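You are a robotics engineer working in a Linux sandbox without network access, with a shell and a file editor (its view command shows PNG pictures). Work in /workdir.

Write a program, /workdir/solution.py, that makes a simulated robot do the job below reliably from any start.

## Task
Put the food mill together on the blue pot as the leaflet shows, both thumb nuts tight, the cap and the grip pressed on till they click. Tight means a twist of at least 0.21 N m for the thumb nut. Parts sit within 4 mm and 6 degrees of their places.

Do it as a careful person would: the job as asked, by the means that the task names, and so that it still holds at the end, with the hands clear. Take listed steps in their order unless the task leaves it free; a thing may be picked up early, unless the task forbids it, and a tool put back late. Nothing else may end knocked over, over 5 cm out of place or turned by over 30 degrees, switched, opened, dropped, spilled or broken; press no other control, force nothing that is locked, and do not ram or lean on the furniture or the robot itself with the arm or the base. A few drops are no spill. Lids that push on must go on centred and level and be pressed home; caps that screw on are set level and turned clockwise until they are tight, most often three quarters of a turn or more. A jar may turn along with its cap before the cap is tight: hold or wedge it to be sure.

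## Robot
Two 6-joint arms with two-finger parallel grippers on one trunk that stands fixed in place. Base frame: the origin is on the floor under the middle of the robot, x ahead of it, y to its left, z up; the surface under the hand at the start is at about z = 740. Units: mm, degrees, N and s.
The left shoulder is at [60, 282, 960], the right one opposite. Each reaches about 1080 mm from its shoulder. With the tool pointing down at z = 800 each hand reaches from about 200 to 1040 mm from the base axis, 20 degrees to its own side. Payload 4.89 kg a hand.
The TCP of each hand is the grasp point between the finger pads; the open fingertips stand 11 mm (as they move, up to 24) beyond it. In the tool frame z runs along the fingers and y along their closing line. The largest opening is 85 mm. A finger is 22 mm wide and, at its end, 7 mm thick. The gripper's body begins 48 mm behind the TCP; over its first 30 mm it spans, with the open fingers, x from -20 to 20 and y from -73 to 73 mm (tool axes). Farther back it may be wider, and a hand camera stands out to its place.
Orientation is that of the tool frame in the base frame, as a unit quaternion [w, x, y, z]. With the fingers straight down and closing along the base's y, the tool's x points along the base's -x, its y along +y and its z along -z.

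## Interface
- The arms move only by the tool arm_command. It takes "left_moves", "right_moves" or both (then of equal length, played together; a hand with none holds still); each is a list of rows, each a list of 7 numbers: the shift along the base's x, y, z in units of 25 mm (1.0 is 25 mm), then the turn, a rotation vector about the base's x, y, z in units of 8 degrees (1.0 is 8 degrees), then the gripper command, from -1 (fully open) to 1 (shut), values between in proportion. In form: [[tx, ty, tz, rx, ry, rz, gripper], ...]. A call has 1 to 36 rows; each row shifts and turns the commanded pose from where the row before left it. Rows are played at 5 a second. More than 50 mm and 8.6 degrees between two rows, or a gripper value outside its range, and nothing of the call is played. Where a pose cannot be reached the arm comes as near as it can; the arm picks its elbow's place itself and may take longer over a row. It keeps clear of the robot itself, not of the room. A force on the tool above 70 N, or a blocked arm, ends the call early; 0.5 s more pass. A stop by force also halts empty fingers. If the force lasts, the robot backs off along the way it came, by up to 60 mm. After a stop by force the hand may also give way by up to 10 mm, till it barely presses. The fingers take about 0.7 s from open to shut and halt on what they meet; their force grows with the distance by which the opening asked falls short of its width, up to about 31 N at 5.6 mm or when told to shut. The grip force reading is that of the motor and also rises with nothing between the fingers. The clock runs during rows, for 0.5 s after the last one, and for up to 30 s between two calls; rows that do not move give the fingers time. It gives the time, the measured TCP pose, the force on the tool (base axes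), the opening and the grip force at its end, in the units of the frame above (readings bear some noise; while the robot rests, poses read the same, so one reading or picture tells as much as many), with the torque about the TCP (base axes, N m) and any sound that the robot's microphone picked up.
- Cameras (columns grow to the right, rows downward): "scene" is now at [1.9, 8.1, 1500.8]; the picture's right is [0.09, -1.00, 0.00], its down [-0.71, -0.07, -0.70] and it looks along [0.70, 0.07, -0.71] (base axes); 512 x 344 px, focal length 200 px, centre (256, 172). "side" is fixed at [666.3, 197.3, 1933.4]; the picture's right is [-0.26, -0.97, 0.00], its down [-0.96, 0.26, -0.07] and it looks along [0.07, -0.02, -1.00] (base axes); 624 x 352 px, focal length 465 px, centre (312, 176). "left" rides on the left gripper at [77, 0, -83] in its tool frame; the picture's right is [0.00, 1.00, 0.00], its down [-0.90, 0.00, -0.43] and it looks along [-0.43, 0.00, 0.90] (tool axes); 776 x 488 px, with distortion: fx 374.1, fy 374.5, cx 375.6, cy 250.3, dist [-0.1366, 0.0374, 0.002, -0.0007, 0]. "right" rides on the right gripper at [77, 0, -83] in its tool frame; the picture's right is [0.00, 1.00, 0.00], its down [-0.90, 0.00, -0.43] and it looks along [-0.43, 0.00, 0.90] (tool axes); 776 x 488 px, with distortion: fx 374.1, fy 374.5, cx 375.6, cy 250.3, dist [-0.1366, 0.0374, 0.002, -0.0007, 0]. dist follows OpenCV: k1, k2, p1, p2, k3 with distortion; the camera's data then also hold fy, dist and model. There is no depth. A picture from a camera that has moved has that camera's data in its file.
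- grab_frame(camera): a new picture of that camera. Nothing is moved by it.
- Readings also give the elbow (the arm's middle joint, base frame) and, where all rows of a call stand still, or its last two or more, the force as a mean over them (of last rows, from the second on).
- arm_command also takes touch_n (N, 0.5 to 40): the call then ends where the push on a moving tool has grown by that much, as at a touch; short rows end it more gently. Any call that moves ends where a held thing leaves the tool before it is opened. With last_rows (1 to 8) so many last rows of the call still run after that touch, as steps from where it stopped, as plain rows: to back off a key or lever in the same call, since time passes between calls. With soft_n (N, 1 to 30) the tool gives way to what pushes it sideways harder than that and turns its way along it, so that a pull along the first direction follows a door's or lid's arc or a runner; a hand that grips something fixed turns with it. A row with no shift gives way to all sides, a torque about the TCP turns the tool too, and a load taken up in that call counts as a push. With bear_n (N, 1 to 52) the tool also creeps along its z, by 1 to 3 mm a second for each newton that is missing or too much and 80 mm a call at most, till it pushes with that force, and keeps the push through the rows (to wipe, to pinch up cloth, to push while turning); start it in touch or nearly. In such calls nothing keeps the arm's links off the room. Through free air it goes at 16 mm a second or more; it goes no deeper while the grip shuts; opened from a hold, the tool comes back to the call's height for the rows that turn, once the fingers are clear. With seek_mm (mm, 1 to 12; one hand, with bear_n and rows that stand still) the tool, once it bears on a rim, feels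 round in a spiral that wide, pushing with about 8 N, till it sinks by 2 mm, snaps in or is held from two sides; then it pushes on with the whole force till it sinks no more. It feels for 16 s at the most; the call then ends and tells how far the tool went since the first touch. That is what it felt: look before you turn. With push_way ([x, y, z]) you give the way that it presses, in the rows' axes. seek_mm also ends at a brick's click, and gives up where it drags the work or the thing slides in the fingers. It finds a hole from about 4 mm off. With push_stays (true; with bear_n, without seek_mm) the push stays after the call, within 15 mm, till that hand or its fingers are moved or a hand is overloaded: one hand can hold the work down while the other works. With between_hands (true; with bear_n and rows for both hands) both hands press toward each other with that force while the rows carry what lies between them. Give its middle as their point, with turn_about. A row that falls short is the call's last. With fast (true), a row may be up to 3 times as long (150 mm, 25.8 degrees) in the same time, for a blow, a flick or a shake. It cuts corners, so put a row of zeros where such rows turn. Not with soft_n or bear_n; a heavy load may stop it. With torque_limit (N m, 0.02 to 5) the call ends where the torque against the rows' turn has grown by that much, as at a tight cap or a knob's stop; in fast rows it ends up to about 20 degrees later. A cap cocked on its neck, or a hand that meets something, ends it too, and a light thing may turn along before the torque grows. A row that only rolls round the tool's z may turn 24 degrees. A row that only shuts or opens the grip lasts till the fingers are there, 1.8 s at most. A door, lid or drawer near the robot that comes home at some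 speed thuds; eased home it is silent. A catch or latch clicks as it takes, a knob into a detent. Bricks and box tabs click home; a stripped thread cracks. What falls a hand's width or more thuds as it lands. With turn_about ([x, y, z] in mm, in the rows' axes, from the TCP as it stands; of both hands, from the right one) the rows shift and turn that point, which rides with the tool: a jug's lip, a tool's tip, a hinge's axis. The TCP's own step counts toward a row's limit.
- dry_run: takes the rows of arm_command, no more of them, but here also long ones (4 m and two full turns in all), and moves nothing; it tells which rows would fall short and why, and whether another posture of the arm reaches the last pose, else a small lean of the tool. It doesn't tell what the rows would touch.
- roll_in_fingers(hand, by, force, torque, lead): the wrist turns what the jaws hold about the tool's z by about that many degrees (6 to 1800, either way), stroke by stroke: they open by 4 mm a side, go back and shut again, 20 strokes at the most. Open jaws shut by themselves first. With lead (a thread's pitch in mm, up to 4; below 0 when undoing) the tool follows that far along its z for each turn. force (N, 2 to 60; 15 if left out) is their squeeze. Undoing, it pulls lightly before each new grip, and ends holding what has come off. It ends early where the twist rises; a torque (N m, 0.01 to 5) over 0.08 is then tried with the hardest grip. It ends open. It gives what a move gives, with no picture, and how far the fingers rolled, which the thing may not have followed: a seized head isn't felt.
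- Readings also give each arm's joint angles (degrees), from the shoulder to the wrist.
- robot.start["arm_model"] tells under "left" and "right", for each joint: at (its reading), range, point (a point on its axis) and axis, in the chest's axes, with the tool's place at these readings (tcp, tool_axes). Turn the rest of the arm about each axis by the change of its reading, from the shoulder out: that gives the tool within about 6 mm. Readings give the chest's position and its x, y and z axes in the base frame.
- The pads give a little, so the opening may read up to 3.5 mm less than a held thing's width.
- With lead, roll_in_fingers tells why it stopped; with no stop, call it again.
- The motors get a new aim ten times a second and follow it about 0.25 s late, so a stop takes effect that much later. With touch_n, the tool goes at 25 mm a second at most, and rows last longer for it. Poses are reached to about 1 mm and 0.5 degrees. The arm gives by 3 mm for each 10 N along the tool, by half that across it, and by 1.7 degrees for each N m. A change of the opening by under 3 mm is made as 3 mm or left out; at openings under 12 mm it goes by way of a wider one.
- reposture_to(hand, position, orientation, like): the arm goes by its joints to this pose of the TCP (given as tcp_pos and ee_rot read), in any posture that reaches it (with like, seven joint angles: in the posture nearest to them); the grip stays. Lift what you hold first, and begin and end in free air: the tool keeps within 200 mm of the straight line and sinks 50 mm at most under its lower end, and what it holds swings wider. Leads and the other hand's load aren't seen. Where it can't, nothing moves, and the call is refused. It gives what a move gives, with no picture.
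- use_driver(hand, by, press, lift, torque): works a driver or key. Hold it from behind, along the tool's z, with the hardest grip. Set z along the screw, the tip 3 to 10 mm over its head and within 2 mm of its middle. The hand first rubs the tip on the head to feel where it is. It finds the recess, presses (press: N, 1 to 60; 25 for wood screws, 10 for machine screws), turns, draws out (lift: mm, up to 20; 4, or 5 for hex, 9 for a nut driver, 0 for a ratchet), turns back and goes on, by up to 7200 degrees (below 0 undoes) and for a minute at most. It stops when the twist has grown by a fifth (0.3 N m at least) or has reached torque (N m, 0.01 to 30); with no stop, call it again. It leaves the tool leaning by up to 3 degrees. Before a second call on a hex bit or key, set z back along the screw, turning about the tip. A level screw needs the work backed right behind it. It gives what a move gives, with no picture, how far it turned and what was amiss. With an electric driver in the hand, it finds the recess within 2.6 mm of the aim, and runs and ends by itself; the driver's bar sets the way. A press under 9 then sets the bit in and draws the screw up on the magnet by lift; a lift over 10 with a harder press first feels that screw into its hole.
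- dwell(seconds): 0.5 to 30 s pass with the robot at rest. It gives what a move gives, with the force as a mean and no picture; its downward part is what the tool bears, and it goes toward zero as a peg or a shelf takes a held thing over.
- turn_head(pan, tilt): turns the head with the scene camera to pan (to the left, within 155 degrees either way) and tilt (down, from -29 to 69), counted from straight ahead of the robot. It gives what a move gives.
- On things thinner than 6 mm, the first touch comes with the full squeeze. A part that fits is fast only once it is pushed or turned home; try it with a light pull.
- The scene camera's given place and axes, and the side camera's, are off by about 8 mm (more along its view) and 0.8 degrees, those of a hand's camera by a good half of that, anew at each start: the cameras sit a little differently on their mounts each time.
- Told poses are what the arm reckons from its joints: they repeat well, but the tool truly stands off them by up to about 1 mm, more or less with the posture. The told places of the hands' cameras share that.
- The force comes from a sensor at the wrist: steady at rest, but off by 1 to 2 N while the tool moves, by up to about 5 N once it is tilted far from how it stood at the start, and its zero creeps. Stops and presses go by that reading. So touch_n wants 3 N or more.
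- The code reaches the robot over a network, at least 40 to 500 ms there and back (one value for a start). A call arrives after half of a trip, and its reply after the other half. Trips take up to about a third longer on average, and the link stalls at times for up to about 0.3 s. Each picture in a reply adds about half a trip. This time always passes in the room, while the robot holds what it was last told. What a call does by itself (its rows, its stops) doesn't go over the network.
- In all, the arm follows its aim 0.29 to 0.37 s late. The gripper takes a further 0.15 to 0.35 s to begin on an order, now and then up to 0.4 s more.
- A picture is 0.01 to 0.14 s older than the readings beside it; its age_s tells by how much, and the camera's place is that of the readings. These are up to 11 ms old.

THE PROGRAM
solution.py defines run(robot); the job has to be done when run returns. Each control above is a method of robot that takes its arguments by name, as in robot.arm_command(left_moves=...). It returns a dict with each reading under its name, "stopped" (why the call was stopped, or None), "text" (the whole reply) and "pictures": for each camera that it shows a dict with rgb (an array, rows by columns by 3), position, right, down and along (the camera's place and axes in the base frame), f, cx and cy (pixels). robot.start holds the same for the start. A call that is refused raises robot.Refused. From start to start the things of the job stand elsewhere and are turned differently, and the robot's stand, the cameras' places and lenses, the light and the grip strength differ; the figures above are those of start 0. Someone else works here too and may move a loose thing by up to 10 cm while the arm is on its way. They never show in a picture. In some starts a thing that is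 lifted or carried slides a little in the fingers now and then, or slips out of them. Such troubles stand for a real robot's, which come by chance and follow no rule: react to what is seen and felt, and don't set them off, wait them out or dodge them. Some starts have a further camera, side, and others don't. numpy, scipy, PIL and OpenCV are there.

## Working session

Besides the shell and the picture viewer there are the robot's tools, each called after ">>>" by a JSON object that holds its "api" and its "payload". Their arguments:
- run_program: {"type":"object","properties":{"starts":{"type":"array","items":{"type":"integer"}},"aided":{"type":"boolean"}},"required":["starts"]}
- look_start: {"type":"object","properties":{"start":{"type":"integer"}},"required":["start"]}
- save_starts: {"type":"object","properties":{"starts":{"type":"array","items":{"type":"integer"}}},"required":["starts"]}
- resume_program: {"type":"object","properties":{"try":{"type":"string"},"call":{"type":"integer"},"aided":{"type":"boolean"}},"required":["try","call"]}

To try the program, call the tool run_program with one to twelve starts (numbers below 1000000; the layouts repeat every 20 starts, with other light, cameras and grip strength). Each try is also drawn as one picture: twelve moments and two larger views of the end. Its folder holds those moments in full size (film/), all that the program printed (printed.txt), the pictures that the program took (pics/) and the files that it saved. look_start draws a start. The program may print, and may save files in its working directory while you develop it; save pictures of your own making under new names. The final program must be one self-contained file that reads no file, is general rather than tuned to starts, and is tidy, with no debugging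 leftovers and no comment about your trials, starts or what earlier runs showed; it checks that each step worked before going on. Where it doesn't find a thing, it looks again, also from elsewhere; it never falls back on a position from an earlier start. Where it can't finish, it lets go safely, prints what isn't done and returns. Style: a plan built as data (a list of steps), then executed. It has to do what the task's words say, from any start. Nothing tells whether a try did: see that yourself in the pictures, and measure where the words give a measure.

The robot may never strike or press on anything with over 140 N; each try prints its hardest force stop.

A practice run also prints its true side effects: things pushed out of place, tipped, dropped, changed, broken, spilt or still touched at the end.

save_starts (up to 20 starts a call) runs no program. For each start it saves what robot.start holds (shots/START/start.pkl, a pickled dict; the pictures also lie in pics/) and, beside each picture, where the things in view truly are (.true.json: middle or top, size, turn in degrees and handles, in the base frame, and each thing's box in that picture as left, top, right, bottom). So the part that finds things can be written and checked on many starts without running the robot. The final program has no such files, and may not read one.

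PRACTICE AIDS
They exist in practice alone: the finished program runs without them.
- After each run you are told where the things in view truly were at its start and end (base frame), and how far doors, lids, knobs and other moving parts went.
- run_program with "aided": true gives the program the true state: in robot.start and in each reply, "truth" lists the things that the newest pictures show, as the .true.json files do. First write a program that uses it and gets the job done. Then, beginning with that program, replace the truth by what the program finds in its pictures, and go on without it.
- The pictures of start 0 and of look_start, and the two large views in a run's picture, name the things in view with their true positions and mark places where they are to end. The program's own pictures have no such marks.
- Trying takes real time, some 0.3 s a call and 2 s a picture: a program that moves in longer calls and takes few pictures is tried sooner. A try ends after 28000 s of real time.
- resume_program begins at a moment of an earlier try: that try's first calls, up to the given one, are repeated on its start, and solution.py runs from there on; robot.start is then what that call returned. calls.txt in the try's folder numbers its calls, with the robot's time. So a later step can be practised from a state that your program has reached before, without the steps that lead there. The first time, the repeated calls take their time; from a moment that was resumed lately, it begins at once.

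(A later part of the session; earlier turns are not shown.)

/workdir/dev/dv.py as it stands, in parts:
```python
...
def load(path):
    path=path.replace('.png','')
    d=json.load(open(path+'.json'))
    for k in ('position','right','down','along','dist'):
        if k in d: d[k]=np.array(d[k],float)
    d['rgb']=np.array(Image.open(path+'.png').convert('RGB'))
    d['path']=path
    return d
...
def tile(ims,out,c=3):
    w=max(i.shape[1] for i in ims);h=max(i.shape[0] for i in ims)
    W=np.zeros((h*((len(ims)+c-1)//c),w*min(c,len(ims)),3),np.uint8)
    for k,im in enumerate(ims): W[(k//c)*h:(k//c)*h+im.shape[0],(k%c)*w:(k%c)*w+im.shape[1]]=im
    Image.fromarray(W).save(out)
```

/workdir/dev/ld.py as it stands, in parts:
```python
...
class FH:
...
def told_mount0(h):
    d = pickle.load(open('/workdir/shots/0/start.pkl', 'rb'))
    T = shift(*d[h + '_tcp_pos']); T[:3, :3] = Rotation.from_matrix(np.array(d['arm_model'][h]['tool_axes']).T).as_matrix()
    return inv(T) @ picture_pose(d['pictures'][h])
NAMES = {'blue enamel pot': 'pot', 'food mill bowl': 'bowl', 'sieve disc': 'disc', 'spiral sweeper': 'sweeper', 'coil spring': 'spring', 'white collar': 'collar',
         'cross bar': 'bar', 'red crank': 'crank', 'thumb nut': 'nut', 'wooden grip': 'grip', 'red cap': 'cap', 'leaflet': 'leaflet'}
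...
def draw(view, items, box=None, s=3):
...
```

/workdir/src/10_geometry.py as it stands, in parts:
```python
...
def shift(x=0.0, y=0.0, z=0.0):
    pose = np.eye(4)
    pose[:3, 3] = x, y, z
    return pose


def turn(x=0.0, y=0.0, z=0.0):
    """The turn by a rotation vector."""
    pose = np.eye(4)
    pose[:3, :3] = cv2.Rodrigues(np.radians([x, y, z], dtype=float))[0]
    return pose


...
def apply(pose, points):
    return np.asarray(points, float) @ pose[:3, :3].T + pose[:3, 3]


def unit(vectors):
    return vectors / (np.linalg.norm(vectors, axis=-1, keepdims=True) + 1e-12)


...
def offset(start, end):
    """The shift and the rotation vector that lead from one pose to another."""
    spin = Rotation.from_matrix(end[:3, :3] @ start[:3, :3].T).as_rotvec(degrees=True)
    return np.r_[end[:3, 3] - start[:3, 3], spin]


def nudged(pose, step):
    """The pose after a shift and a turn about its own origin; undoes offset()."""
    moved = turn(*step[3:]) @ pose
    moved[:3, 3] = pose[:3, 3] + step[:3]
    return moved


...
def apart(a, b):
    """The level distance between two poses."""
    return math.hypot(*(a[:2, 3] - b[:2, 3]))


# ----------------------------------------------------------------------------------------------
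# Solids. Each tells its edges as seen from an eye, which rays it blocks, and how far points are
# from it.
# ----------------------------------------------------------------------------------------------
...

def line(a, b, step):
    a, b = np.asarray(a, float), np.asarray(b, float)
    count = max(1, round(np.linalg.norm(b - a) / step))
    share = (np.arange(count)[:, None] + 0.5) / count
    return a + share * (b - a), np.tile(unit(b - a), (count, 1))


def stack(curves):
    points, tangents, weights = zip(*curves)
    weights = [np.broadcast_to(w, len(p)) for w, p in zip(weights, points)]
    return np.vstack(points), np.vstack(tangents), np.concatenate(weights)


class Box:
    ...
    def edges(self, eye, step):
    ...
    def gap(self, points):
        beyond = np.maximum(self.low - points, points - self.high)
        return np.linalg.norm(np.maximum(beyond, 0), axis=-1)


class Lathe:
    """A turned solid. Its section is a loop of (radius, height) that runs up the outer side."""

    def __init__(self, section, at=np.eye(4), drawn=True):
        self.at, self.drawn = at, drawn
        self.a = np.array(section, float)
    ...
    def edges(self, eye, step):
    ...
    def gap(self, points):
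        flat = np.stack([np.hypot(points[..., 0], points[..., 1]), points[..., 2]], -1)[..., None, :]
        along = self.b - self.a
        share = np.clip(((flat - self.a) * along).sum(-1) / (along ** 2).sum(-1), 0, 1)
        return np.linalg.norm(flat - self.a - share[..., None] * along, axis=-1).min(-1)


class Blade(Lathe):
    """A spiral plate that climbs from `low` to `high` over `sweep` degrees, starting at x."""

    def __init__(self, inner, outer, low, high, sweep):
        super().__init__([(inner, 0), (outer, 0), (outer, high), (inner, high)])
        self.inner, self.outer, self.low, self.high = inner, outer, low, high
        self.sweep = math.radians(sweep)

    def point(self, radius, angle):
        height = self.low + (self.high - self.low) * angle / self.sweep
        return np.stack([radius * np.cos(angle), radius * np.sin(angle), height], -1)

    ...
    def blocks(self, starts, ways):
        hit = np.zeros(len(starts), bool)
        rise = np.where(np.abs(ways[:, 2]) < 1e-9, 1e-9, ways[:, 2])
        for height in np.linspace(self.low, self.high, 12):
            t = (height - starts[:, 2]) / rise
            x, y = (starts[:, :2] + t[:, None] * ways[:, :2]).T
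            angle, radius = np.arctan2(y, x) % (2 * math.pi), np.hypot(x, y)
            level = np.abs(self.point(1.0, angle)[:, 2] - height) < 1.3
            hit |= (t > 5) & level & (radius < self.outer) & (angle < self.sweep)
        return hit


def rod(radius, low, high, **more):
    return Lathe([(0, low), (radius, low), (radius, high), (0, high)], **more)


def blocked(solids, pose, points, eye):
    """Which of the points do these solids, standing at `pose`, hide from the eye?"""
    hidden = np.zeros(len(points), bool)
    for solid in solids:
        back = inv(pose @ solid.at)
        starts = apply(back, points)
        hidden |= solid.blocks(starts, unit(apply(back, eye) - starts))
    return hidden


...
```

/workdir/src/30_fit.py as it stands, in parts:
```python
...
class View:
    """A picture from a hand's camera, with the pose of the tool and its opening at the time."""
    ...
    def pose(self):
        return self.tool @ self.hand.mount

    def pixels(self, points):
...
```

View /workdir/pics/m.png

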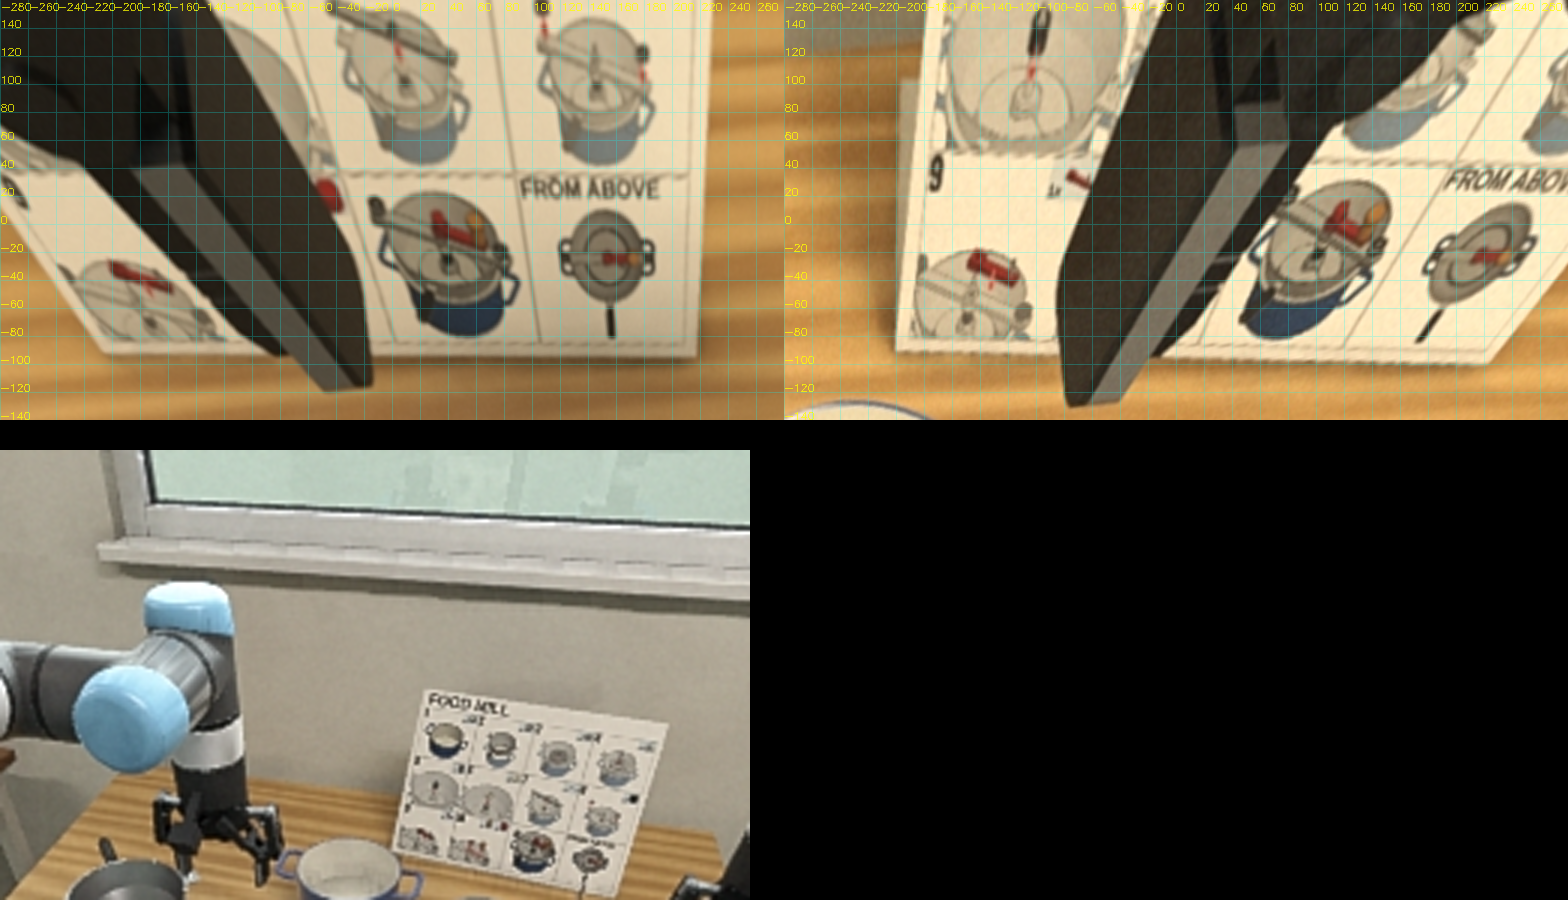

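```bash
cd /workdir && export OMP_NUM_THREADS=1 OPENBLAS_NUM_THREADS=1 && python3 - <<'E'
s=open('src/10_geometry.py').read()
s=s.replace('''# Solids. Each tells its edges as seen from an eye, which rays it blocks, and how far points are
# from it.''','''# Solids. Each tells its edges as seen from an eye, which rays it blocks, how far points are from
# it, and gives points spread over its surface.''')
s=s.replace('''        return np.linalg.norm(np.maximum(beyond, 0), axis=-1)

''','''        return np.linalg.norm(np.maximum(beyond, 0), axis=-1)

    def surface(self, step):
        axes = [spaced(low, high, step) for low, high in zip(self.low, self.high)]
        points = np.stack(np.meshgrid(*axes), -1).reshape(-1, 3)
        return points[((points == self.low) | (points == self.high)).any(1)]

''')
s=s.replace('''        return np.linalg.norm(flat - self.a - share[..., None] * along, axis=-1).min(-1)

''','''        return np.linalg.norm(flat - self.a - share[..., None] * along, axis=-1).min(-1)

    def surface(self, step):
        rings = []
        for r, z in np.vstack([spaced(a, b, step)[:-1] for a, b in zip(self.a, self.b)]):
            angle = np.linspace(0, 2 * math.pi, 2 + round(2 * math.pi * r / step))[:-1]
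            rings.append(np.c_[r * np.cos(angle), r * np.sin(angle), np.full(len(angle), z)])
        return np.vstack(rings)

''')
s=s.replace('''            hit |= (t > 5) & level & (radius < self.outer) & (angle < self.sweep)
        return hit
''','''            hit |= (t > 5) & level & (radius < self.outer) & (angle < self.sweep)
        return hit

    def surface(self, step):
        return np.vstack([self.point(r, spaced(0.0, self.sweep, step / r))
                          for r in spaced(self.inner, self.outer, step)])
''')
s=s.replace('''def line(a, b, step):''','''def spaced(a, b, step):
    """From a to b, both included, in steps no longer than `step`."""
    return np.linspace(a, b, 1 + max(1, math.ceil(np.linalg.norm(np.subtract(b, a)) / step)))


def line(a, b, step):''')
s=s.replace('''def blocked(solids, pose, points, eye):''','''def tube(inner, outer, height, **more):
    return Lathe([(inner, 0), (outer, 0), (outer, height), (inner, height)], **more)


def surface(solids, step):
    return np.vstack([apply(solid.at, solid.surface(step)) for solid in solids])


def blocked(solids, pose, points, eye):''')
open('src/10_geometry.py','w').write(s)
E
cat > src/20_shapes.py <<'E'


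# ----------------------------------------------------------------------------------------------
# The shapes of the hand and of the things. A part's origin is under its axis, at its foot.
# ----------------------------------------------------------------------------------------------

TABLE = 740.0
OPEN = 85.2
SIDES = (-1, 1)


def tip_reach(width):
    """How far the fingertips stand beyond the TCP at an opening."""
    return math.sqrt(57.15 ** 2 - (width / 2 - 5.2) ** 2) - 32.6


def pads(width):
    tip, half = tip_reach(width) + 0.85, width / 2 + 0.46
    return [Box((-11.07, 11.07), (side * half, side * (half + 6.67)), (tip - 37.7, tip))
            for side in SIDES]


def hand_solids(width):
    """What of the hand its own camera sees, a little oversize."""
    tip, half = tip_reach(width), width / 2
    solids = [Box((-30, 30), (-75, 75), (-80, -47))]
    for side in SIDES:
        for wide, near, far, back, front in ((11.7, -0.3, 8, tip - 38, tip + 1.2),
                                             (9, 7, 17, tip - 40, tip - 8),
                                             (19, -0.3, 42, -50, tip - 37)):
            solids.append(Box((-wide, wide), (side * (half + near), side * (half + far)), (back, front)))
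    return solids


def along_x(y, z):
    return shift(0, y, z) @ turn(y=90)


def along_y(x, z):
    return shift(x, 0, z) @ turn(x=-90)


SHAPES = {
    "leaflet": [Box((-210, 210), (0, 323), (-0.5, 0), at=shift(z=1.5) @ turn(x=55))],
    "pot": [
        Lathe([(0, 0), (85, 0), (88.5, 6), (89.5, 85), (86.5, 85), (86.5, 9), (82, 3), (0, 3)]),
        *[rod(4.5, -24, 24, at=along_y(124 * side, 72)) for side in SIDES],
        *[rod(4.5, *sorted((88 * side, 113 * side)), at=along_x(35 * y, 72))
          for side in SIDES for y in SIDES],
        *[rod(5, -8, 8, drawn=False, at=shift(119 * x, 30 * y, 72) @ turn(z=45 * x * y) @ turn(x=90))
          for x in SIDES for y in SIDES]],
    "bowl": [
        Lathe([(53, 0), (63, 0), (84, 36.7), (96.2, 36.7), (96.2, 39.8), (84.2, 39.8), (99.1, 80.5),
               (95.7, 80.5), (81, 40), (60.7, 7), (60.7, 3.5), (53, 3.5)]),
        *[Box((99 * side, 123 * side), (-13.7, 13.7), (76, 80)) for side in SIDES],
        *[rod(3, 80, 101, at=shift(110 * side)) for side in SIDES],
        Box((-8, 8), (-112, -95), (64, 72), drawn=False),
        Lathe([(0, -190), (8, -190), (11, -185), (11, -122), (8.5, -110), (0, -110)], at=along_y(0, 68))],
    "disc": [Lathe([(0, 0), (59.7, 0), (59.7, 2.8), (6, 2.8), (6, 20), (4, 23), (0, 23)])],
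    "sweeper": [
        Lathe([(0, 0), (17, 0), (17, 30), (14, 34.2), (4.95, 34.2), (4.95, 89), (0, 89)]),
        Box((-3.35, 3.35), (-3.35, 3.35), (89, 106)), rod(2.5, 106, 117), Blade(17, 56, 3, 25.2, 332)],
    "spring": [tube(7.4, 9.5, 28)],
    "collar": [tube(5.85, 14, 11.3)],
    "bar": [
        Box((-124, 124), (-12, 12), (0, 10)), tube(5.8, 12, 16),
        *[rod(3.87, 9.99, 10, at=shift(110 * side)) for side in SIDES]],
    "nut": [Lathe([(4, 0), (9, 0), (9, 6), (15.1, 6), (15.1, 15.7), (13.6, 17), (4, 17)])],
    "crank": [
        Box((-12, 12), (-12, 12), (0, 16)), Box((12, 81.5), (-8.4, 8.4), (0.4, 9.5)),
        rod(4, 9.5, 36, at=shift(70)), Box((-3.86, 3.86), (-3.86, 3.86), (15.99, 16))],
    "grip": [Lathe([(4, 0), (12, 0), (12, 28), (15.6, 32.5), (15.6, 39.3), (13.1, 43.2), (0, 46),
                    (0, 26), (4, 26)])],
    "cap": [Lathe([(0, 0), (10.9, 0), (10.9, 14.7), (8, 17.1), (0, 19)])],
}
E
cat >> dev/ld.py <<'E'
RECS = sorted(glob.glob('/workdir/runs/00[56]_*/rec.pkl'), key=lambda f: int(f.split('start')[1].split('/')[0]))
def true_pose(t):
    n = NAMES[t['name']]; c = t['centre']
    if n == 'grip' and t['tilt'] > 45:
        return shift(*c) @ turn(z=t['yaw']) @ turn(y=-t['tilt']) @ shift(z=-23)
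    P = shift(*c) @ turn(z=t['yaw']) @ shift(z=-t['size'][2] / 2)
    if abs(P[2, 3] - 740) < 1.1: P[2, 3] = 740
    if n == 'bowl': P = P @ shift(y=45)
    if n == 'crank': P = P @ shift(x=-35)
    if n == 'leaflet': P = shift(c[0], c[1], 740) @ turn(z=t['yaw']) @ shift(y=-92)
    return P
def load_rec(f):
    r = pickle.load(open(f, 'rb'))
    hands = {h: FH(h, told_mount0(h)) for h in ('left', 'right')}
    views = [View(x['pic'], hands[x['hand']], 85.2) for x in r]
    truth = {}
    for x in r[:6]:
        for t in x['truth']:
            n = NAMES[t['name']]
            if n == 'nut':
                if 'nut' in truth and apart(truth['nut'], true_pose(t)) > 5: n = 'nut2'
            truth[n] = true_pose(t)
    return hands, views, truth
E
cat > /tmp/a.py <<'E'
exec(open('/workdir/dev/ld.py').read())
ims=[]
for f in RECS[:12]:
    hands,views,truth=load_rec(f)
    P=truth['grip']
    v=min(views,key=lambda v:np.linalg.norm(v.pixels(P[:3,3])-v.centre)+np.linalg.norm(P[:3,3]-v.pose[:3,3]))
    ims.append(draw(v,[(SHAPES['grip'],P)],'auto',4))
    print(f,sorted(truth), [ (t['yaw'],t['tilt'],t['centre']) for x in pickle.load(open(f,'rb')) for t in x['truth'] if t['name']=='wooden grip'][0])
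dv.tile(ims,'pics/m.png',6)
E
python3 /tmp/a.py | cut -c1-60,150-
```

```text
/workdir/runs/005_start0/rec.pkl ['bar', 'bowl', 'cap', 'col0, 83, [576.0, -175.0, 755.0])
/workdir/runs/005_start21/rec.pkl ['bar', 'bowl', 'cap', 'co54.0, 83, [547.0, -80.0, 755.0])
/workdir/runs/006_start42/rec.pkl ['bar', 'bowl', 'cap', 'co0.0, 84, [664.0, -244.0, 754.0])
/workdir/runs/006_start63/rec.pkl ['bar', 'bowl', 'cap', 'co4.0, 83, [614.0, -132.0, 754.0])
/workdir/runs/006_start84/rec.pkl ['bar', 'bowl', 'cap', 'co91.0, -370.0, 755.0])
/workdir/runs/006_start105/rec.pkl ['bar', 'bowl', 'cap', 'c606.0, 87.0, 754.0])
/workdir/runs/006_start126/rec.pkl ['bar', 'bowl', 'cap', 'c[737.0, -324.0, 754.0])
/workdir/runs/006_start147/rec.pkl ['bar', 'bowl', 'cap', 'c166.0, 82, [645.0, 143.0, 754.0])
/workdir/runs/006_start168/rec.pkl ['bar', 'bowl', 'cap', 'c[758.0, 63.0, 754.0])
/workdir/runs/006_start189/rec.pkl ['bar', 'bowl', 'cap', 'c4.0, 83, [928.0, -43.0, 755.0])
/workdir/runs/006_start210/rec.pkl ['bar', 'bowl', 'cap', 'c176.0, 83, [601.0, -184.0, 754.0])
/workdir/runs/006_start231/rec.pkl ['bar', 'bowl', 'cap', 'c168.0, 83, [666.0, 157.0, 755.0])
```

View /workdir/pics/m.png

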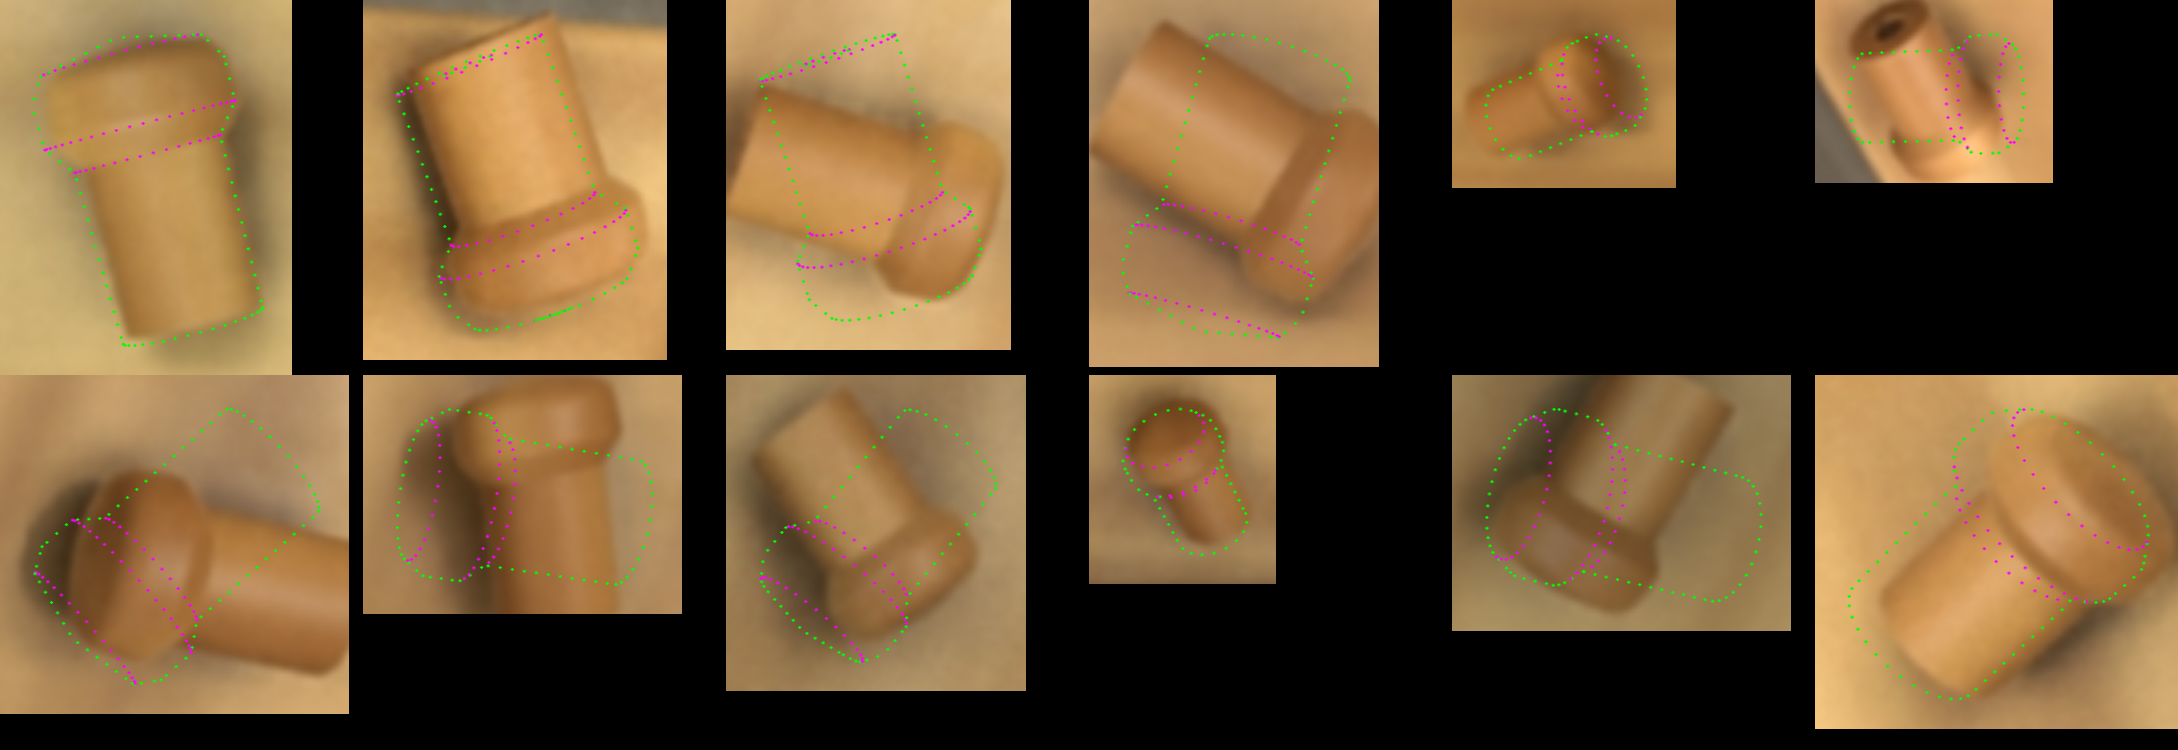

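```bash
cd /workdir && export OMP_NUM_THREADS=1 OPENBLAS_NUM_THREADS=1 && cat > src/30_fit.py <<'E'


# ----------------------------------------------------------------------------------------------
# Fitting shapes to the edges in pictures
# ----------------------------------------------------------------------------------------------

def picture_pose(picture):
    pose = shift(*picture["position"])
    axes = np.array([picture["right"], picture["down"], picture["along"]], float).T
    pose[:3, :3] = Rotation.from_matrix(axes).as_matrix()
    return pose


class View:
    """A picture from a hand's camera, with the pose of the tool and its opening at the time."""

    def __init__(self, picture, hand, width):
        self.hand, self.width = hand, width
        self.tool = picture_pose(picture) @ inv(hand.told_mount)
        self.image = cv2.GaussianBlur(picture["rgb"].astype(np.float32), (0, 0), 0.7)
        self.focal = np.array([picture["f"], picture.get("fy", picture["f"])])
        self.centre = np.array([picture["cx"], picture["cy"]])
        self.lens = picture.get("dist", np.zeros(5))
        self.open = np.ones(self.image.shape[:2], np.uint8)
        for solid in hand_solids(width):
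            hull = cv2.convexHull(self.pixels(apply(self.tool, solid.surface(10))).astype(np.int32))
            cv2.fillConvexPoly(self.open, hull, 0)
        self.open = cv2.erode(self.open, np.ones((7, 7), np.uint8), borderValue=0)

    @property
    def pose(self):
        return self.tool @ self.hand.mount

    @property
    def eye(self):
        return self.pose[:3, 3]

    def pixels(self, points):
        local = apply(inv(self.pose), points)
        depth = np.maximum(local[..., 2], 1.0)
        x, y = np.clip(local[..., 0] / depth, -2, 2), np.clip(local[..., 1] / depth, -2, 2)
        k1, k2, p1, p2, k3 = self.lens
        r2 = x * x + y * y
        scale = 1 + r2 * (k1 + r2 * (k2 + r2 * k3))
        bent = np.stack([x * scale + 2 * p1 * x * y + p2 * (r2 + 2 * x * x),
                         y * scale + 2 * p2 * x * y + p1 * (r2 + 2 * y * y)], -1)
        return bent * self.focal + self.centre

    def framed(self, pixels):
        return np.all((pixels > 3) & (pixels < np.array(self.image.shape[1::-1]) - 4), -1)

    def unhidden(self, pixels):
        """Which pixels lie in the picture and beside the hand?"""
        return self.sample(self.open, pixels, cv2.INTER_NEAREST) > 0

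    def colours(self, pixels):
        return self.sample(self.image, pixels, cv2.INTER_CUBIC)

    @staticmethod
    def sample(image, pixels, method):
        grid = np.asarray(pixels if pixels.ndim == 3 else pixels[None], np.float32)
        values = cv2.remap(image, grid, None, method, borderMode=cv2.BORDER_REPLICATE)
        return values if pixels.ndim == 3 else values[0]


def edges_seen(solids, pose, eye, step):
    """The points, tangents and weights of a shape's edges that show from an eye, in its frame."""
    curves = []
    for solid in solids:
        if solid.drawn:
            points, tangents, weights = solid.edges(apply(inv(pose @ solid.at), eye), step)
            curves.append((apply(solid.at, points), tangents @ solid.at[:3, :3].T, weights))
    points, tangents, weights = stack(curves)
    keep = weights > 0
    keep[keep] = ~blocked(solids, pose, apply(pose, points[keep]), eye)
    return points[keep], tangents[keep], weights[keep]


class Trace:
    """The visible edge points of a shape in one view. `screens` are what else may hide them."""

    def __init__(self, solids, pose, view, screens=()):
        middle = apply(pose, surface(solids[:1], 50).mean(0))
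        step = 3.0 * np.linalg.norm(view.eye - middle) / view.focal[0]
        points, tangents, weights = edges_seen(solids, pose, view.eye, step)
        keep = view.framed(view.pixels(apply(pose, points)))
        for others, place in screens:
            keep[keep] = ~blocked(others, place, apply(pose, points[keep]), view.eye)
        self.view = view
        self.points, self.tangents, self.weights = points[keep], tangents[keep], weights[keep]

    def project(self, pose):
        """The edge points' pixels and the directions across the edges there."""
        points = apply(pose, self.points)
        pixels = self.view.pixels(points)
        along = unit(self.view.pixels(points + 0.1 * self.tangents @ pose[:3, :3].T) - pixels)
        return pixels, along[:, ::-1] * [1, -1]

    def match(self, pose, reach):
        """For each point: how far across the picture's edge lies, in pixels, and how clear it is."""
        pixels, across = self.project(pose)
        if not len(pixels):
            return np.zeros(0), np.zeros(0), across
        taps = np.arange(-reach - 1.5, reach + 1.6, 0.5)
        strip = self.view.colours(pixels[:, None] + taps[None, :, None] * across[:, None])
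        level = strip.mean((1, 2))[:, None] + 30.0
        slope = np.linalg.norm(strip[:, 2:] - strip[:, :-2], axis=2) / level
        left, middle, right = slope[:, :-2], slope[:, 1:-1], slope[:, 2:]
        peak = (middle >= left) & (middle > right)
        merit = peak * np.sqrt(middle) * np.exp(-0.5 * (taps[2:-2] / reach) ** 2)
        best = np.arange(len(pixels)), merit.argmax(1)
        bend = np.minimum(left[best] - 2 * middle[best] + right[best], -1e-6)
        miss = taps[2:-2][best[1]] + 0.25 * (left[best] - right[best]) / bend
        clear = np.clip((middle[best] - 0.02) / 0.10, 0, 1) * peak[best]
        return np.where(peak[best], miss, 0.0), clear, across

    def equations(self, pose, reach):
        """Weighted rows of the fit: the pull of a shift of each point, and what it misses."""
        miss, clear, across = self.match(pose, reach)
        points = apply(pose, self.points)
        pixels = self.view.pixels(points)
        pull = np.stack([((self.view.pixels(points + 0.1 * axis) - pixels) * across).sum(1) / 0.1
                         for axis in np.eye(3)], 1)
        weight = np.sqrt(self.weights * clear) / (1 + (miss / (0.3 * reach)) ** 2)
        return points, pull * weight[:, None], miss * weight

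    def support(self, pose, within=1.2):
        """The weight of the points that lie on an edge of the picture, and that of all."""
        miss, clear, _ = self.match(pose, 2.0)
        return np.array([(self.weights * clear * (np.abs(miss) < within)).sum(), self.weights.sum()])


def traces_of(solids, pose, views, screens):
    return [Trace(solids, pose, view, [(hand_solids(view.width), view.tool), *screens])
            for view in views]


def levers(points, pull, pivot, axes=np.eye(3)):
    """How the misses answer a shift along `axes` and a turn about them at `pivot`."""
    return np.c_[pull @ axes, np.radians(np.cross(points - pivot, pull)) @ axes]


def fit(solids, pose, views, slack, screens=(), reaches=(6, 3, 1.5), about=None):
    """Pulls a shape onto its edges. `slack` is how far it may be off along and about the axes of
    the frame `about`. Returns the pose and the share of its edges that the pictures bear out."""
    about = shift(*pose[:3, 3]) if about is None else about
    axes, pivot = about[:3, :3], about[:3, 3]
    slack, moved = np.asarray(slack, float), np.zeros(6)
    for reach in reaches:
        traces = traces_of(solids, pose, views, screens)
        for _ in range(4):
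            rows = [trace.equations(pose, reach) for trace in traces]
            lever = np.vstack([levers(points, pull, pivot, axes) for points, pull, _ in rows]) * slack
            miss = np.concatenate([row[2] for row in rows])
            step = np.linalg.solve(lever.T @ lever + np.eye(6), lever.T @ miss - moved)
            moved += step
            pose = about @ shift(*(step * slack)[:3]) @ turn(*(step * slack)[3:]) @ inv(about) @ pose
    good, total = sum(trace.support(pose) for trace in traces)
    return pose, good / (total + 5.0)


def calibrate(views, things, reaches):
    """Finds how the cameras truly sit on the hands, from the finger pads and from things that
    stand on the table. The things' places are refined along with that."""
    hands = list({view.hand.name: view.hand for view in views}.values())
    slack = np.r_[[6, 6, 6, 0.5, 0.5, 0.5] * len(hands), [5, 5, 0, 0, 0, 5] * len(things)]
    slots = {item: slice(6 * k, 6 * k + 6) for k, item in enumerate([*hands, *things])}
    for reach in reaches:
        traces = [(None, Trace(pads(view.width), view.tool, view)) for view in views]
        for thing in things:
            screens = [(other.solids, other.pose) for other in things if other.screens(thing)]
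            traces += [(thing, trace) for trace in traces_of(thing.solids, thing.pose, views, screens)]
        for _ in range(3):
            normal, target = np.eye(len(slack)), np.zeros(len(slack))
            for hand in hands:
                target[slots[hand]] = -offset(hand.told_mount, hand.mount) / slack[slots[hand]]
            for thing, trace in traces:
                view = trace.view
                points, pull, miss = trace.equations(thing.pose if thing else view.tool, reach)
                lever = np.zeros((len(points), len(slack)))
                lever[:, slots[view.hand]] = -levers(points, pull, view.eye, view.tool[:3, :3])
                if thing:
                    lever[:, slots[thing]] = levers(points, pull, thing.pose[:3, 3])
                share = 1 / max(1, len(points) / 150) if thing else 0.3
                normal += share * (lever * slack).T @ (lever * slack)
                target += share * (lever * slack).T @ miss
            step = np.linalg.solve(normal, target) * slack
            for hand in hands:
                hand.mount = nudged(hand.mount, step[slots[hand]])
            for thing in things:
                thing.pose = nudged(thing.pose, step[slots[thing]])
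E
cat > /tmp/a.py <<'E'
exec(open('/workdir/dev/ld.py').read())
import time
class Th:
    def __init__(s,n,p): s.name=n; s.solids=SHAPES[n.rstrip('2')]; s.pose=p.copy()
    def screens(s,o): return s is not o and s.name in('pot','bowl','sweeper') and apart(s.pose,o.pose)<300
res={}
for f in RECS:
    hands,views,truth=load_rec(f)
    t0=time.time()
    calibrate(views[:6],[],(24,12,6,3))
    m0={h:hands[h].mount.copy() for h in hands}
    th=[Th(n,p) for n,p in truth.items() if n not in('grip','leaflet')]
    calibrate(views[:6],th,(5,3,1.5))
    t1=time.time()-t0
    m1={h:hands[h].mount.copy() for h in hands}
    e1=np.array([offset(truth[t.name],t.pose)[:2] for t in th])
    calibrate(views,th,(3,2,1.5))
    e2=np.array([offset(truth[t.name],t.pose)[:2] for t in th])
    print(f[-18:-8],'%.1fs'%t1,'e1',e1.mean(0),abs(e1).max(0),'e2',e2.mean(0),abs(e2).max(0))
    for h in hands: print('   ',h,offset(hands[h].told_mount,hands[h].mount),'pads',offset(hands[h].mount,m0[h])[:3],'six',offset(hands[h].mount,m1[h]))
    res[f]=({h:hands[h].mount for h in hands},{t.name:t.pose for t in th})
pickle.dump(res,open('/workdir/dev/cal.pkl','wb'))
E
python3 /tmp/a.py
```

```text
005_start0 1.1s e1 [-1.09  0.35] [2.19 0.86] e2 [-0.67  0.49] [1.6  0.98]
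    left [-1.13  1.15  0.88 -0.92  0.17  1.34] pads [0.18 0.37 0.49] six [ 0.02  0.27  0.25 -0.02 -0.02  0.14]
    right [-0.77  1.88 -6.78  0.38  0.23 -0.03] pads [-0.   -0.29  0.1 ] six [-0.13  0.03 -0.13 -0.01  0.11  0.02]
05_start21 1.1s e1 [2.25 1.07] [3.2  3.64] e2 [1.29 0.8 ] [3.06 2.93]
    left [ 5.94 -0.01 -4.97  0.26  0.19 -0.39] pads [-1.12 -0.48 -0.05] six [-0.3  -0.32  0.14 -0.21 -0.13  0.13]
    right [ 0.38 -2.28  2.48  0.09 -0.28 -1.27] pads [-0.5   0.01 -0.54] six [ 0.02  0.11  0.02 -0.02 -0.02  0.08]
06_start42 1.1s e1 [-0.19  0.43] [1.56 1.32] e2 [-0.34  0.6 ] [1.77 1.95]
    left [-0.83  3.46  1.01  0.38  0.08  0.58] pads [-0.69  0.12 -0.41] six [-0.13 -0.02 -0.15 -0.01  0.1  -0.01]
    right [ 0.13 -0.47 -2.51  0.15  0.12 -0.6 ] pads [-0.06  0.13 -0.09] six [ 0.01  0.06  0.    0.01 -0.    0.03]
06_start63 1.1s e1 [0.08 0.31] [3.24 1.8 ] e2 [-0.14  0.39] [2.73 2.15]
    left [-0.41 -0.55  3.13  0.47 -0.37 -1.69] pads [-0.21 -0.48  0.06] six [ 0.07  0.03  0.21  0.07 -0.05 -0.03]
    right [-1.88  0.55  3.71  0.13 -0.37 -0.15] pads [-0.88  1.15 -0.87] six [-0.04  0.14 -0.04 -0.01  0.04  0.08]
06_start84 1.1s e1 [-0.35 -2.36] [1.19 3.13] e2 [-0.26 -2.39] [1.78 3.52]
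    left [ 0.79  0.8  -3.17 -1.16  0.91  0.34] pads [ 0.07 -0.19 -0.04] six [ 0.04  0.16  0.   -0.   -0.01  0.07]
    right [ 0.31  1.69 -1.71 -0.24  0.04 -0.01] pads [-0.23  0.13  1.03] six [ 0.01  0.    0.54 -0.04  0.    0.02]
6_start105 1.1s e1 [-0.45 -0.36] [1.18 1.11] e2 [-0.   -0.07] [1.02 1.93]
    left [-3.47 -1.36  3.3   0.24  0.08 -1.27] pads [-0.04 -0.22  0.04] six [-0.12  0.01 -0.1   0.05  0.11 -0.03]
    right [ 2.14 -1.15 -0.3   0.52 -0.23  0.02] pads [-0.19 -0.21 -0.28] six [-0.1  -0.03 -0.11  0.02  0.07 -0.04]
6_start126 1.1s e1 [-2.68 -0.75] [4.25 2.13] e2 [-2.46 -0.63] [4.98 2.  ]
    left [ 1.54 -1.17  1.89 -0.08  0.62 -0.61] pads [ 0.33 -0.94  0.68] six [-0.09 -0.15  0.06  0.04  0.07 -0.1 ]
    right [-2.94 -0.67 -1.4  -0.7   0.92  1.07] pads [ 1.25 -0.38  0.93] six [ 0.15 -0.13  0.09 -0.03 -0.04 -0.06]
6_start147 1.1s e1 [-1.12 -0.41] [3.92 2.8 ] e2 [-0.79 -0.34] [4.17 2.  ]
    left [-1.94 -2.6  -0.75  0.76  0.68 -0.86] pads [-0.13 -0.63 -0.46] six [-0.14 -0.17 -0.27  0.04  0.11 -0.12]
    right [-2.5  -1.18  2.1   0.15  0.09 -0.33] pads [-0.18 -0.27 -0.44] six [-0.05 -0.2  -0.02 -0.02  0.05 -0.11]
6_start168 1.1s e1 [1.38 0.16] [3.   1.44] e2 [1.47 0.21] [3.51 1.7 ]
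    left [-1.56 -1.83 -1.81 -0.47 -0.29 -0.3 ] pads [ 0.04  0.34 -0.08] six [-0.04 -0.06 -0.03  0.02  0.03 -0.04]
    right [-2.32 -1.62  0.8  -0.6   0.71  0.46] pads [ 0.37 -0.09  0.51] six [ 0.18 -0.18  0.17 -0.01 -0.16 -0.09]
6_start189 1.1s e1 [-1.26 -0.64] [2.59 1.69] e2 [-0.63 -1.52] [1.91 2.63]
    left [-1.3  -0.25  3.02 -0.18  0.25  0.41] pads [ 0.18  0.68 -1.63] six [-0.03 -0.01 -1.3  -0.13  0.03  0.08]
    right [-1.32  0.96  1.05 -0.78  0.44  1.66] pads [-0.47 -0.04 -0.09] six [-0.15 -0.17 -0.17 -0.06  0.07 -0.04]
6_start210 1.0s e1 [ 0.23 -1.06] [3.13 2.31] e2 [-0.3  -0.53] [1.52 1.91]
    left [-3.38  0.08 -3.15 -0.13 -0.45 -0.21] pads [-0.45 -0.49  0.87] six [ 0.12  0.39  0.54  0.1  -0.09  0.14]
    right [-0.91  1.26 -2.12 -0.16 -0.61  0.33] pads [-0.27 -0.32 -0.35] six [-0.03  0.26 -0.11  0.05  0.03  0.09]
6_start231 1.0s e1 [-1.7  -0.78] [2.38 1.58] e2 [-0.97 -0.3 ] [3.3  2.13]
    left [-2.5   0.88  0.16 -0.29  0.09 -0.67] pads [-0.19  0.18 -0.28] six [-0.2   0.39 -0.22  0.04  0.15  0.18]
    right [ 1.62 -1.13 -5.95  0.16 -0.17 -0.24] pads [-0.32  0.49  0.22] six [-0.18  0.02 -0.24  0.05  0.14 -0.03]
6_start252 1.1s e1 [-0.55 -1.5 ] [1.1  2.34] e2 [-0.57 -0.95] [1.04 1.8 ]
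    left [ 2.17  1.3  -1.75 -0.43  0.07 -0.24] pads [-0.09  0.23 -0.13] six [0.01 0.16 0.06 0.06 0.   0.04]
    right [ 0.17  1.44 -0.84 -0.13  0.32 -0.69] pads [ 0.13 -1.13  0.24] six [-0.07 -0.24 -0.03 -0.04 -0.03 -0.16]
6_start273 1.0s e1 [0.42 0.52] [2.45 1.52] e2 [0.22 0.69] [2.2  1.55]
    left [ 0.65 -0.7   0.74  0.6   0.23 -0.02] pads [-0.33  0.06 -0.51] six [-0.06 -0.01 -0.14  0.    0.08 -0.02]
    right [ 1.73 -2.22  2.87 -0.39  0.17 -0.23] pads [ 0.05  0.54 -0.61] six [ 0.07  0.01  0.07  0.02 -0.06 -0.01]
```

```bash
cd /workdir && export OMP_NUM_THREADS=1 OPENBLAS_NUM_THREADS=1 && cat > /tmp/a.py <<'E'
exec(open('/workdir/dev/ld.py').read())
res=pickle.load(open('dev/cal.pkl','rb'))
for f in [RECS[i] for i in (1,4,6,7,8)]:
    hands,views,truth=load_rec(f)
    for h in hands: hands[h].mount=res[f][0][h]
    print(f)
    for n,P in res[f][1].items():
        out=[]
        for h in hands:
            Q,s=fit(SHAPES[n.rstrip('2')],P,[v for v in views if v.hand.name==h],[3,3,3,0,0,3],reaches=(4,2,1.5))
            out.append('%s %.2f'%(offset(truth[n],Q)[[0,1,2,5]] if s>.15 else '-',s))
        print('  %-8s'%n,truth[n][:2,3],*out)
for s in range(6):
    d=pickle.load(open('shots/%d/start.pkl'%s,'rb'))
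    for h in ('left','right'):
        T = shift(*d[h + '_tcp_pos']); T[:3, :3] = Rotation.from_matrix(np.array(d['arm_model'][h]['tool_axes']).T).as_matrix()
        print(s,h,offset(told_mount0(h),inv(T) @ picture_pose(d['pictures'][h])), d['chest position'],d['chest axes'])
E
python3 /tmp/a.py
```

```text
/workdir/runs/005_start21/rec.pkl
  pot      [808. 198.] [ 0.62  1.52  0.57 -0.05] 0.63 [-0.48  1.48  0.02  0.64] 0.30
  bowl     [862.26 526.44] [0.56 2.11 0.56 0.66] 0.86 [ 1.1   1.8  -0.51  0.45] 0.22
  disc     [882. -73.] [ 2.46  2.   -1.9  -0.05] 0.87 [ 2.71  4.12 -1.13 -0.05] 0.58
  sweeper  [ 865. -239.] [ 2.84  2.58 -2.6   0.98] 0.90 [0.97 2.65 2.3  3.7 ] 0.45
  spring   [650. 100.] [ 2.17 -0.62 -1.93 -0.19] 0.59 [ 3.51 -1.97  0.21 -0.19] 0.30
  collar   [596. 252.] [ 0.43  1.44 -0.04 -0.43] 0.91 [-0.9   1.32 -0.33 -0.43] 0.22
  bar      [ 646. -203.] [ 2.08 -2.2   3.   -0.39] 0.46 [ 0.47 -2.46  0.69  1.02] 0.43
  crank    [621.06  42.35] [-1.61 -3.01 -0.62  3.26] 0.46 [-0.94 -3.72  1.1   2.6 ] 0.29
  nut      [690. 370.] [ 0.97  2.23  0.01 -0.2 ] 0.88 [ 0.52  2.12 -0.43 -0.2 ] 0.30
  nut2     [664. 305.] [ 0.73  2.52 -0.34 -0.22] 0.87 [ 1.04  2.29 -0.22 -0.22] 0.25
  cap      [678.  -4.] [ 1.48  1.53 -1.06 -0.03] 0.95 [ 1.41  1.99 -0.89 -0.03] 0.26
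/workdir/runs/006_start84/rec.pkl
  pot      [888. 183.] [ 1.55 -0.5  -1.23 -0.55] 0.29 [-0.29 -2.05  1.06 -0.37] 0.60
  bowl     [743.03 527.68] [-1.92  1.73 -0.1  -1.26] 0.40 - 0.00
  disc     [908. -54.] [ 0.91 -1.72  0.33 -0.06] 0.53 [ 1.35 -2.21 -0.42 -0.06] 0.66
  sweeper  [ 893. -197.] [-2.04 -3.04 -0.67  0.6 ] 0.16 [-0.71 -3.16  0.13  0.56] 0.54
  spring   [735. 175.] [ 0.21 -3.7  -0.88  0.02] 0.40 [-0.71 -3.43  0.47  0.02] 0.72
  collar   [635. 158.] [-0.65 -3.47  2.51 -0.03] 0.33 [-0.76 -3.05  0.45 -0.03] 0.82
  bar      [ 694. -180.] [ 0.77 -5.04  0.34  0.87] 0.31 [-0.39 -3.39 -0.32  0.27] 0.73
  crank    [689.17  19.05] [-0.56 -3.9  -0.85 -0.13] 0.27 [ 0.11 -2.87  0.15  0.48] 0.90
  nut      [741. 260.] [-0.24 -0.81 -1.05  0.03] 0.25 [-0.15 -2.7   0.12  0.03] 0.89
  nut2     [580. -64.] - 0.14 [ 0.03 -2.99 -1.05  0.02] 0.72
  cap      [623.  18.] [-0.3  -1.83  1.01 -0.03] 0.23 [-0.51 -2.97 -0.19 -0.03] 0.95
/workdir/runs/006_start126/rec.pkl
  pot      [867. 147.] [-1.35 -1.82 -0.32 -0.04] 0.42 - 0.11
  bowl     [944.7  467.25] [-3.32 -3.2   1.97  0.62] 0.60 [-1.98 -1.93  0.22  0.17] 0.31
  disc     [ 904. -154.] [-0.12 -2.75  2.53  0.05] 0.76 [-1.76 -1.54 -1.06  0.05] 0.33
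  sweeper  [ 923. -344.] [-1.24  0.28 -1.55 -1.2 ] 0.50 [-1.96 -0.98  0.93 -2.39] 0.46
  spring   [718. 100.] [-2.69 -1.31 -1.02 -0.1 ] 0.48 [-3.18 -1.27 -0.06 -0.1 ] 0.23
  collar   [704.  -3.] [-4.81  0.11 -1.92  0.01] 0.28 [-4.77  0.73  2.09  0.01] 0.17
  bar      [ 774. -157.] [-0.04  4.07  4.25  0.98] 0.64 [0.16 0.22 1.5  0.89] 0.23
  crank    [ 647.43 -108.52] [-4.37 -0.97 -0.62 -2.67] 0.25 [-3.65  0.5  -5.32 -2.56] 0.31
  nut      [648. 134.] [-2.2  -0.6  -1.83 -0.08] 0.37 [-3.05  0.2   0.01 -0.08] 0.19
  nut2     [630.  68.] [-2.63 -0.36 -3.22  0.02] 0.38 [-3.23  0.61 -0.85  0.02] 0.15
  cap      [622. 348.] [-2.02  0.46 -0.86 -0.04] 0.36 - 0.00
/workdir/runs/006_start147/rec.pkl
  pot      [791. 257.] [-1.77 -0.05 -0.31  0.59] 0.39 [-3.24  0.93  1.25  1.96] 0.56
  bowl     [922.52 635.96] [ 1.09 -0.32 -0.51 -1.17] 0.35 - 0.00
  disc     [807.  39.] [0.61 0.21 0.57 0.09] 0.46 [ 0.31  1.07 -0.22  0.09] 0.52
  sweeper  [ 814. -201.] [-1.48  0.37 -0.79 -0.03] 0.37 [-5.68 -0.57  4.41  0.19] 0.65
  spring   [666. 290.] [-1.46 -0.21 -0.91  0.08] 0.55 [-2.14  0.59  0.48  0.08] 0.45
  collar   [641. 346.] [-1.51  1.57 -3.61 -0.08] 0.48 [-1.98 -0.98 -0.58 -0.07] 0.20
  bar      [686. -48.] [-0.51  2.37  1.14  0.8 ] 0.42 [-1.42  1.69 -1.7   0.21] 0.58
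  crank    [ 593. -171.] [ 1.41 -2.52  1.58  1.17] 0.67 [ 3.55 -1.43  1.23  1.83] 0.33
  nut      [604. 257.] [-1.17 -0.27 -2.42 -0.02] 0.59 [-3.62 -1.23  0.64 -0.02] 0.35
  nut2     [588. -33.] [ 0.75 -0.17 -0.17  0.02] 0.35 [-0.71  0.01 -0.69  0.02] 0.38
  cap      [ 781. -100.] [-1.7  -0.16 -0.38 -0.12] 0.37 [-1.83 -0.57  0.53 -0.12] 0.57
/workdir/runs/006_start168/rec.pkl
  pot      [908. 145.] [ 0.95 -0.3   0.24 -0.22] 0.55 [2.26 1.73 0.23 0.18] 0.30
  bowl     [876.14 529.81] [ 0.74  1.21  0.98 -0.12] 0.87 [ 1.05  1.82  0.18 -0.17] 0.21
  disc     [1003.  -78.] [ 3.93 -0.87 -0.93  0.04] 0.78 [4.28 1.35 1.58 0.04] 0.76
  sweeper  [ 976. -235.] [ 2.28  0.44 -0.42  0.12] 0.88 [ 0.45 -1.35  5.3  -0.49] 0.73
  spring   [700. 159.] [ 1.44  0.13 -0.27 -0.87] 0.74 [ 1.93  0.55 -0.28 -0.87] 0.59
  collar   [778. 184.] [ 0.93 -0.02  0.31  0.13] 0.80 [1.75 0.08 0.8  0.13] 0.48
  bar      [737. -95.] [ 1.18 -0.68 -0.28 -0.32] 0.88 [ 0.24 -0.13 -0.37 -0.91] 0.48
  crank    [661.22  51.02] [ 1.08 -0.4   0.17 -0.07] 0.86 [ 2.01 -2.27  4.05  0.66] 0.43
  nut      [736. 251.] [ 1.    0.22  0.06 -0.08] 0.86 [ 1.64 -0.42 -0.01 -0.08] 0.40
  nut2     [ 655. -109.] [ 0.97 -0.67 -0.5  -0.1 ] 0.88 [ 0.37  0.58  3.54 -0.1 ] 0.49
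  cap      [ 832. -147.] [ 1.64 -0.28 -0.11 -0.06] 0.95 [ 0.61  0.37  7.09 -0.06] 0.81
0 left [0. 0. 0. 0. 0. 0.] [-0.0, -0.2, 960.0] [[1.0, 0.0, 0.0], [0.0, 1.0, 0.0], [0.0, 0.0, 1.0]]
0 right [0. 0. 0. 0. 0. 0.] [-0.0, -0.2, 960.0] [[1.0, 0.0, 0.0], [0.0, 1.0, 0.0], [0.0, 0.0, 1.0]]
1 left [ 0.33 -0.2  -0.27  0.15  0.14  0.04] [-0.0, -0.1, 959.9] [[1.0, 0.0, 0.0], [0.0, 1.0, 0.0], [0.0, 0.0, 1.0]]
1 right [-0.15  0.12 -0.15  0.14  0.13  0.03] [-0.0, -0.1, 959.9] [[1.0, 0.0, 0.0], [0.0, 1.0, 0.0], [0.0, 0.0, 1.0]]
2 left [-0.1   0.3  -0.41  0.03  0.1  -0.06] [0.1, -0.2, 960.1] [[1.0, 0.0, 0.0], [0.0, 1.0, 0.0], [0.0, 0.0, 1.0]]
2 right [-0.13  0.72 -0.22  0.02  0.08 -0.07] [0.1, -0.2, 960.1] [[1.0, 0.0, 0.0], [0.0, 1.0, 0.0], [0.0, 0.0, 1.0]]
3 left [ 0.37 -1.07 -0.33  0.09  0.09 -0.13] [-0.1, 0.2, 960.1] [[1.0, 0.0, 0.0], [0.0, 1.0, 0.0], [0.0, 0.0, 1.0]]
3 right [-0.73 -0.22 -0.52  0.07  0.1  -0.14] [-0.1, 0.2, 960.1] [[1.0, 0.0, 0.0], [0.0, 1.0, 0.0], [0.0, 0.0, 1.0]]
4 left [ 0.08  0.12 -0.12  0.05  0.01 -0.04] [0.1, -0.0, 959.9] [[1.0, 0.0, 0.0], [0.0, 1.0, 0.0], [0.0, 0.0, 1.0]]
4 right [-0.16  0.72 -0.05  0.03 -0.   -0.05] [0.1, -0.0, 959.9] [[1.0, 0.0, 0.0], [0.0, 1.0, 0.0], [0.0, 0.0, 1.0]]
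5 left [-1.43 -0.6  -0.12  0.06 -0.   -0.13] [0.0, 0.2, 959.7] [[1.0, 0.0, 0.0], [0.0, 1.0, 0.0], [0.0, 0.0, 1.0]]
5 right [-1.08  0.81 -0.39  0.05 -0.02 -0.13] [0.0, 0.2, 959.7] [[1.0, 0.0, 0.0], [0.0, 1.0, 0.0], [0.0, 0.0, 1.0]]
```

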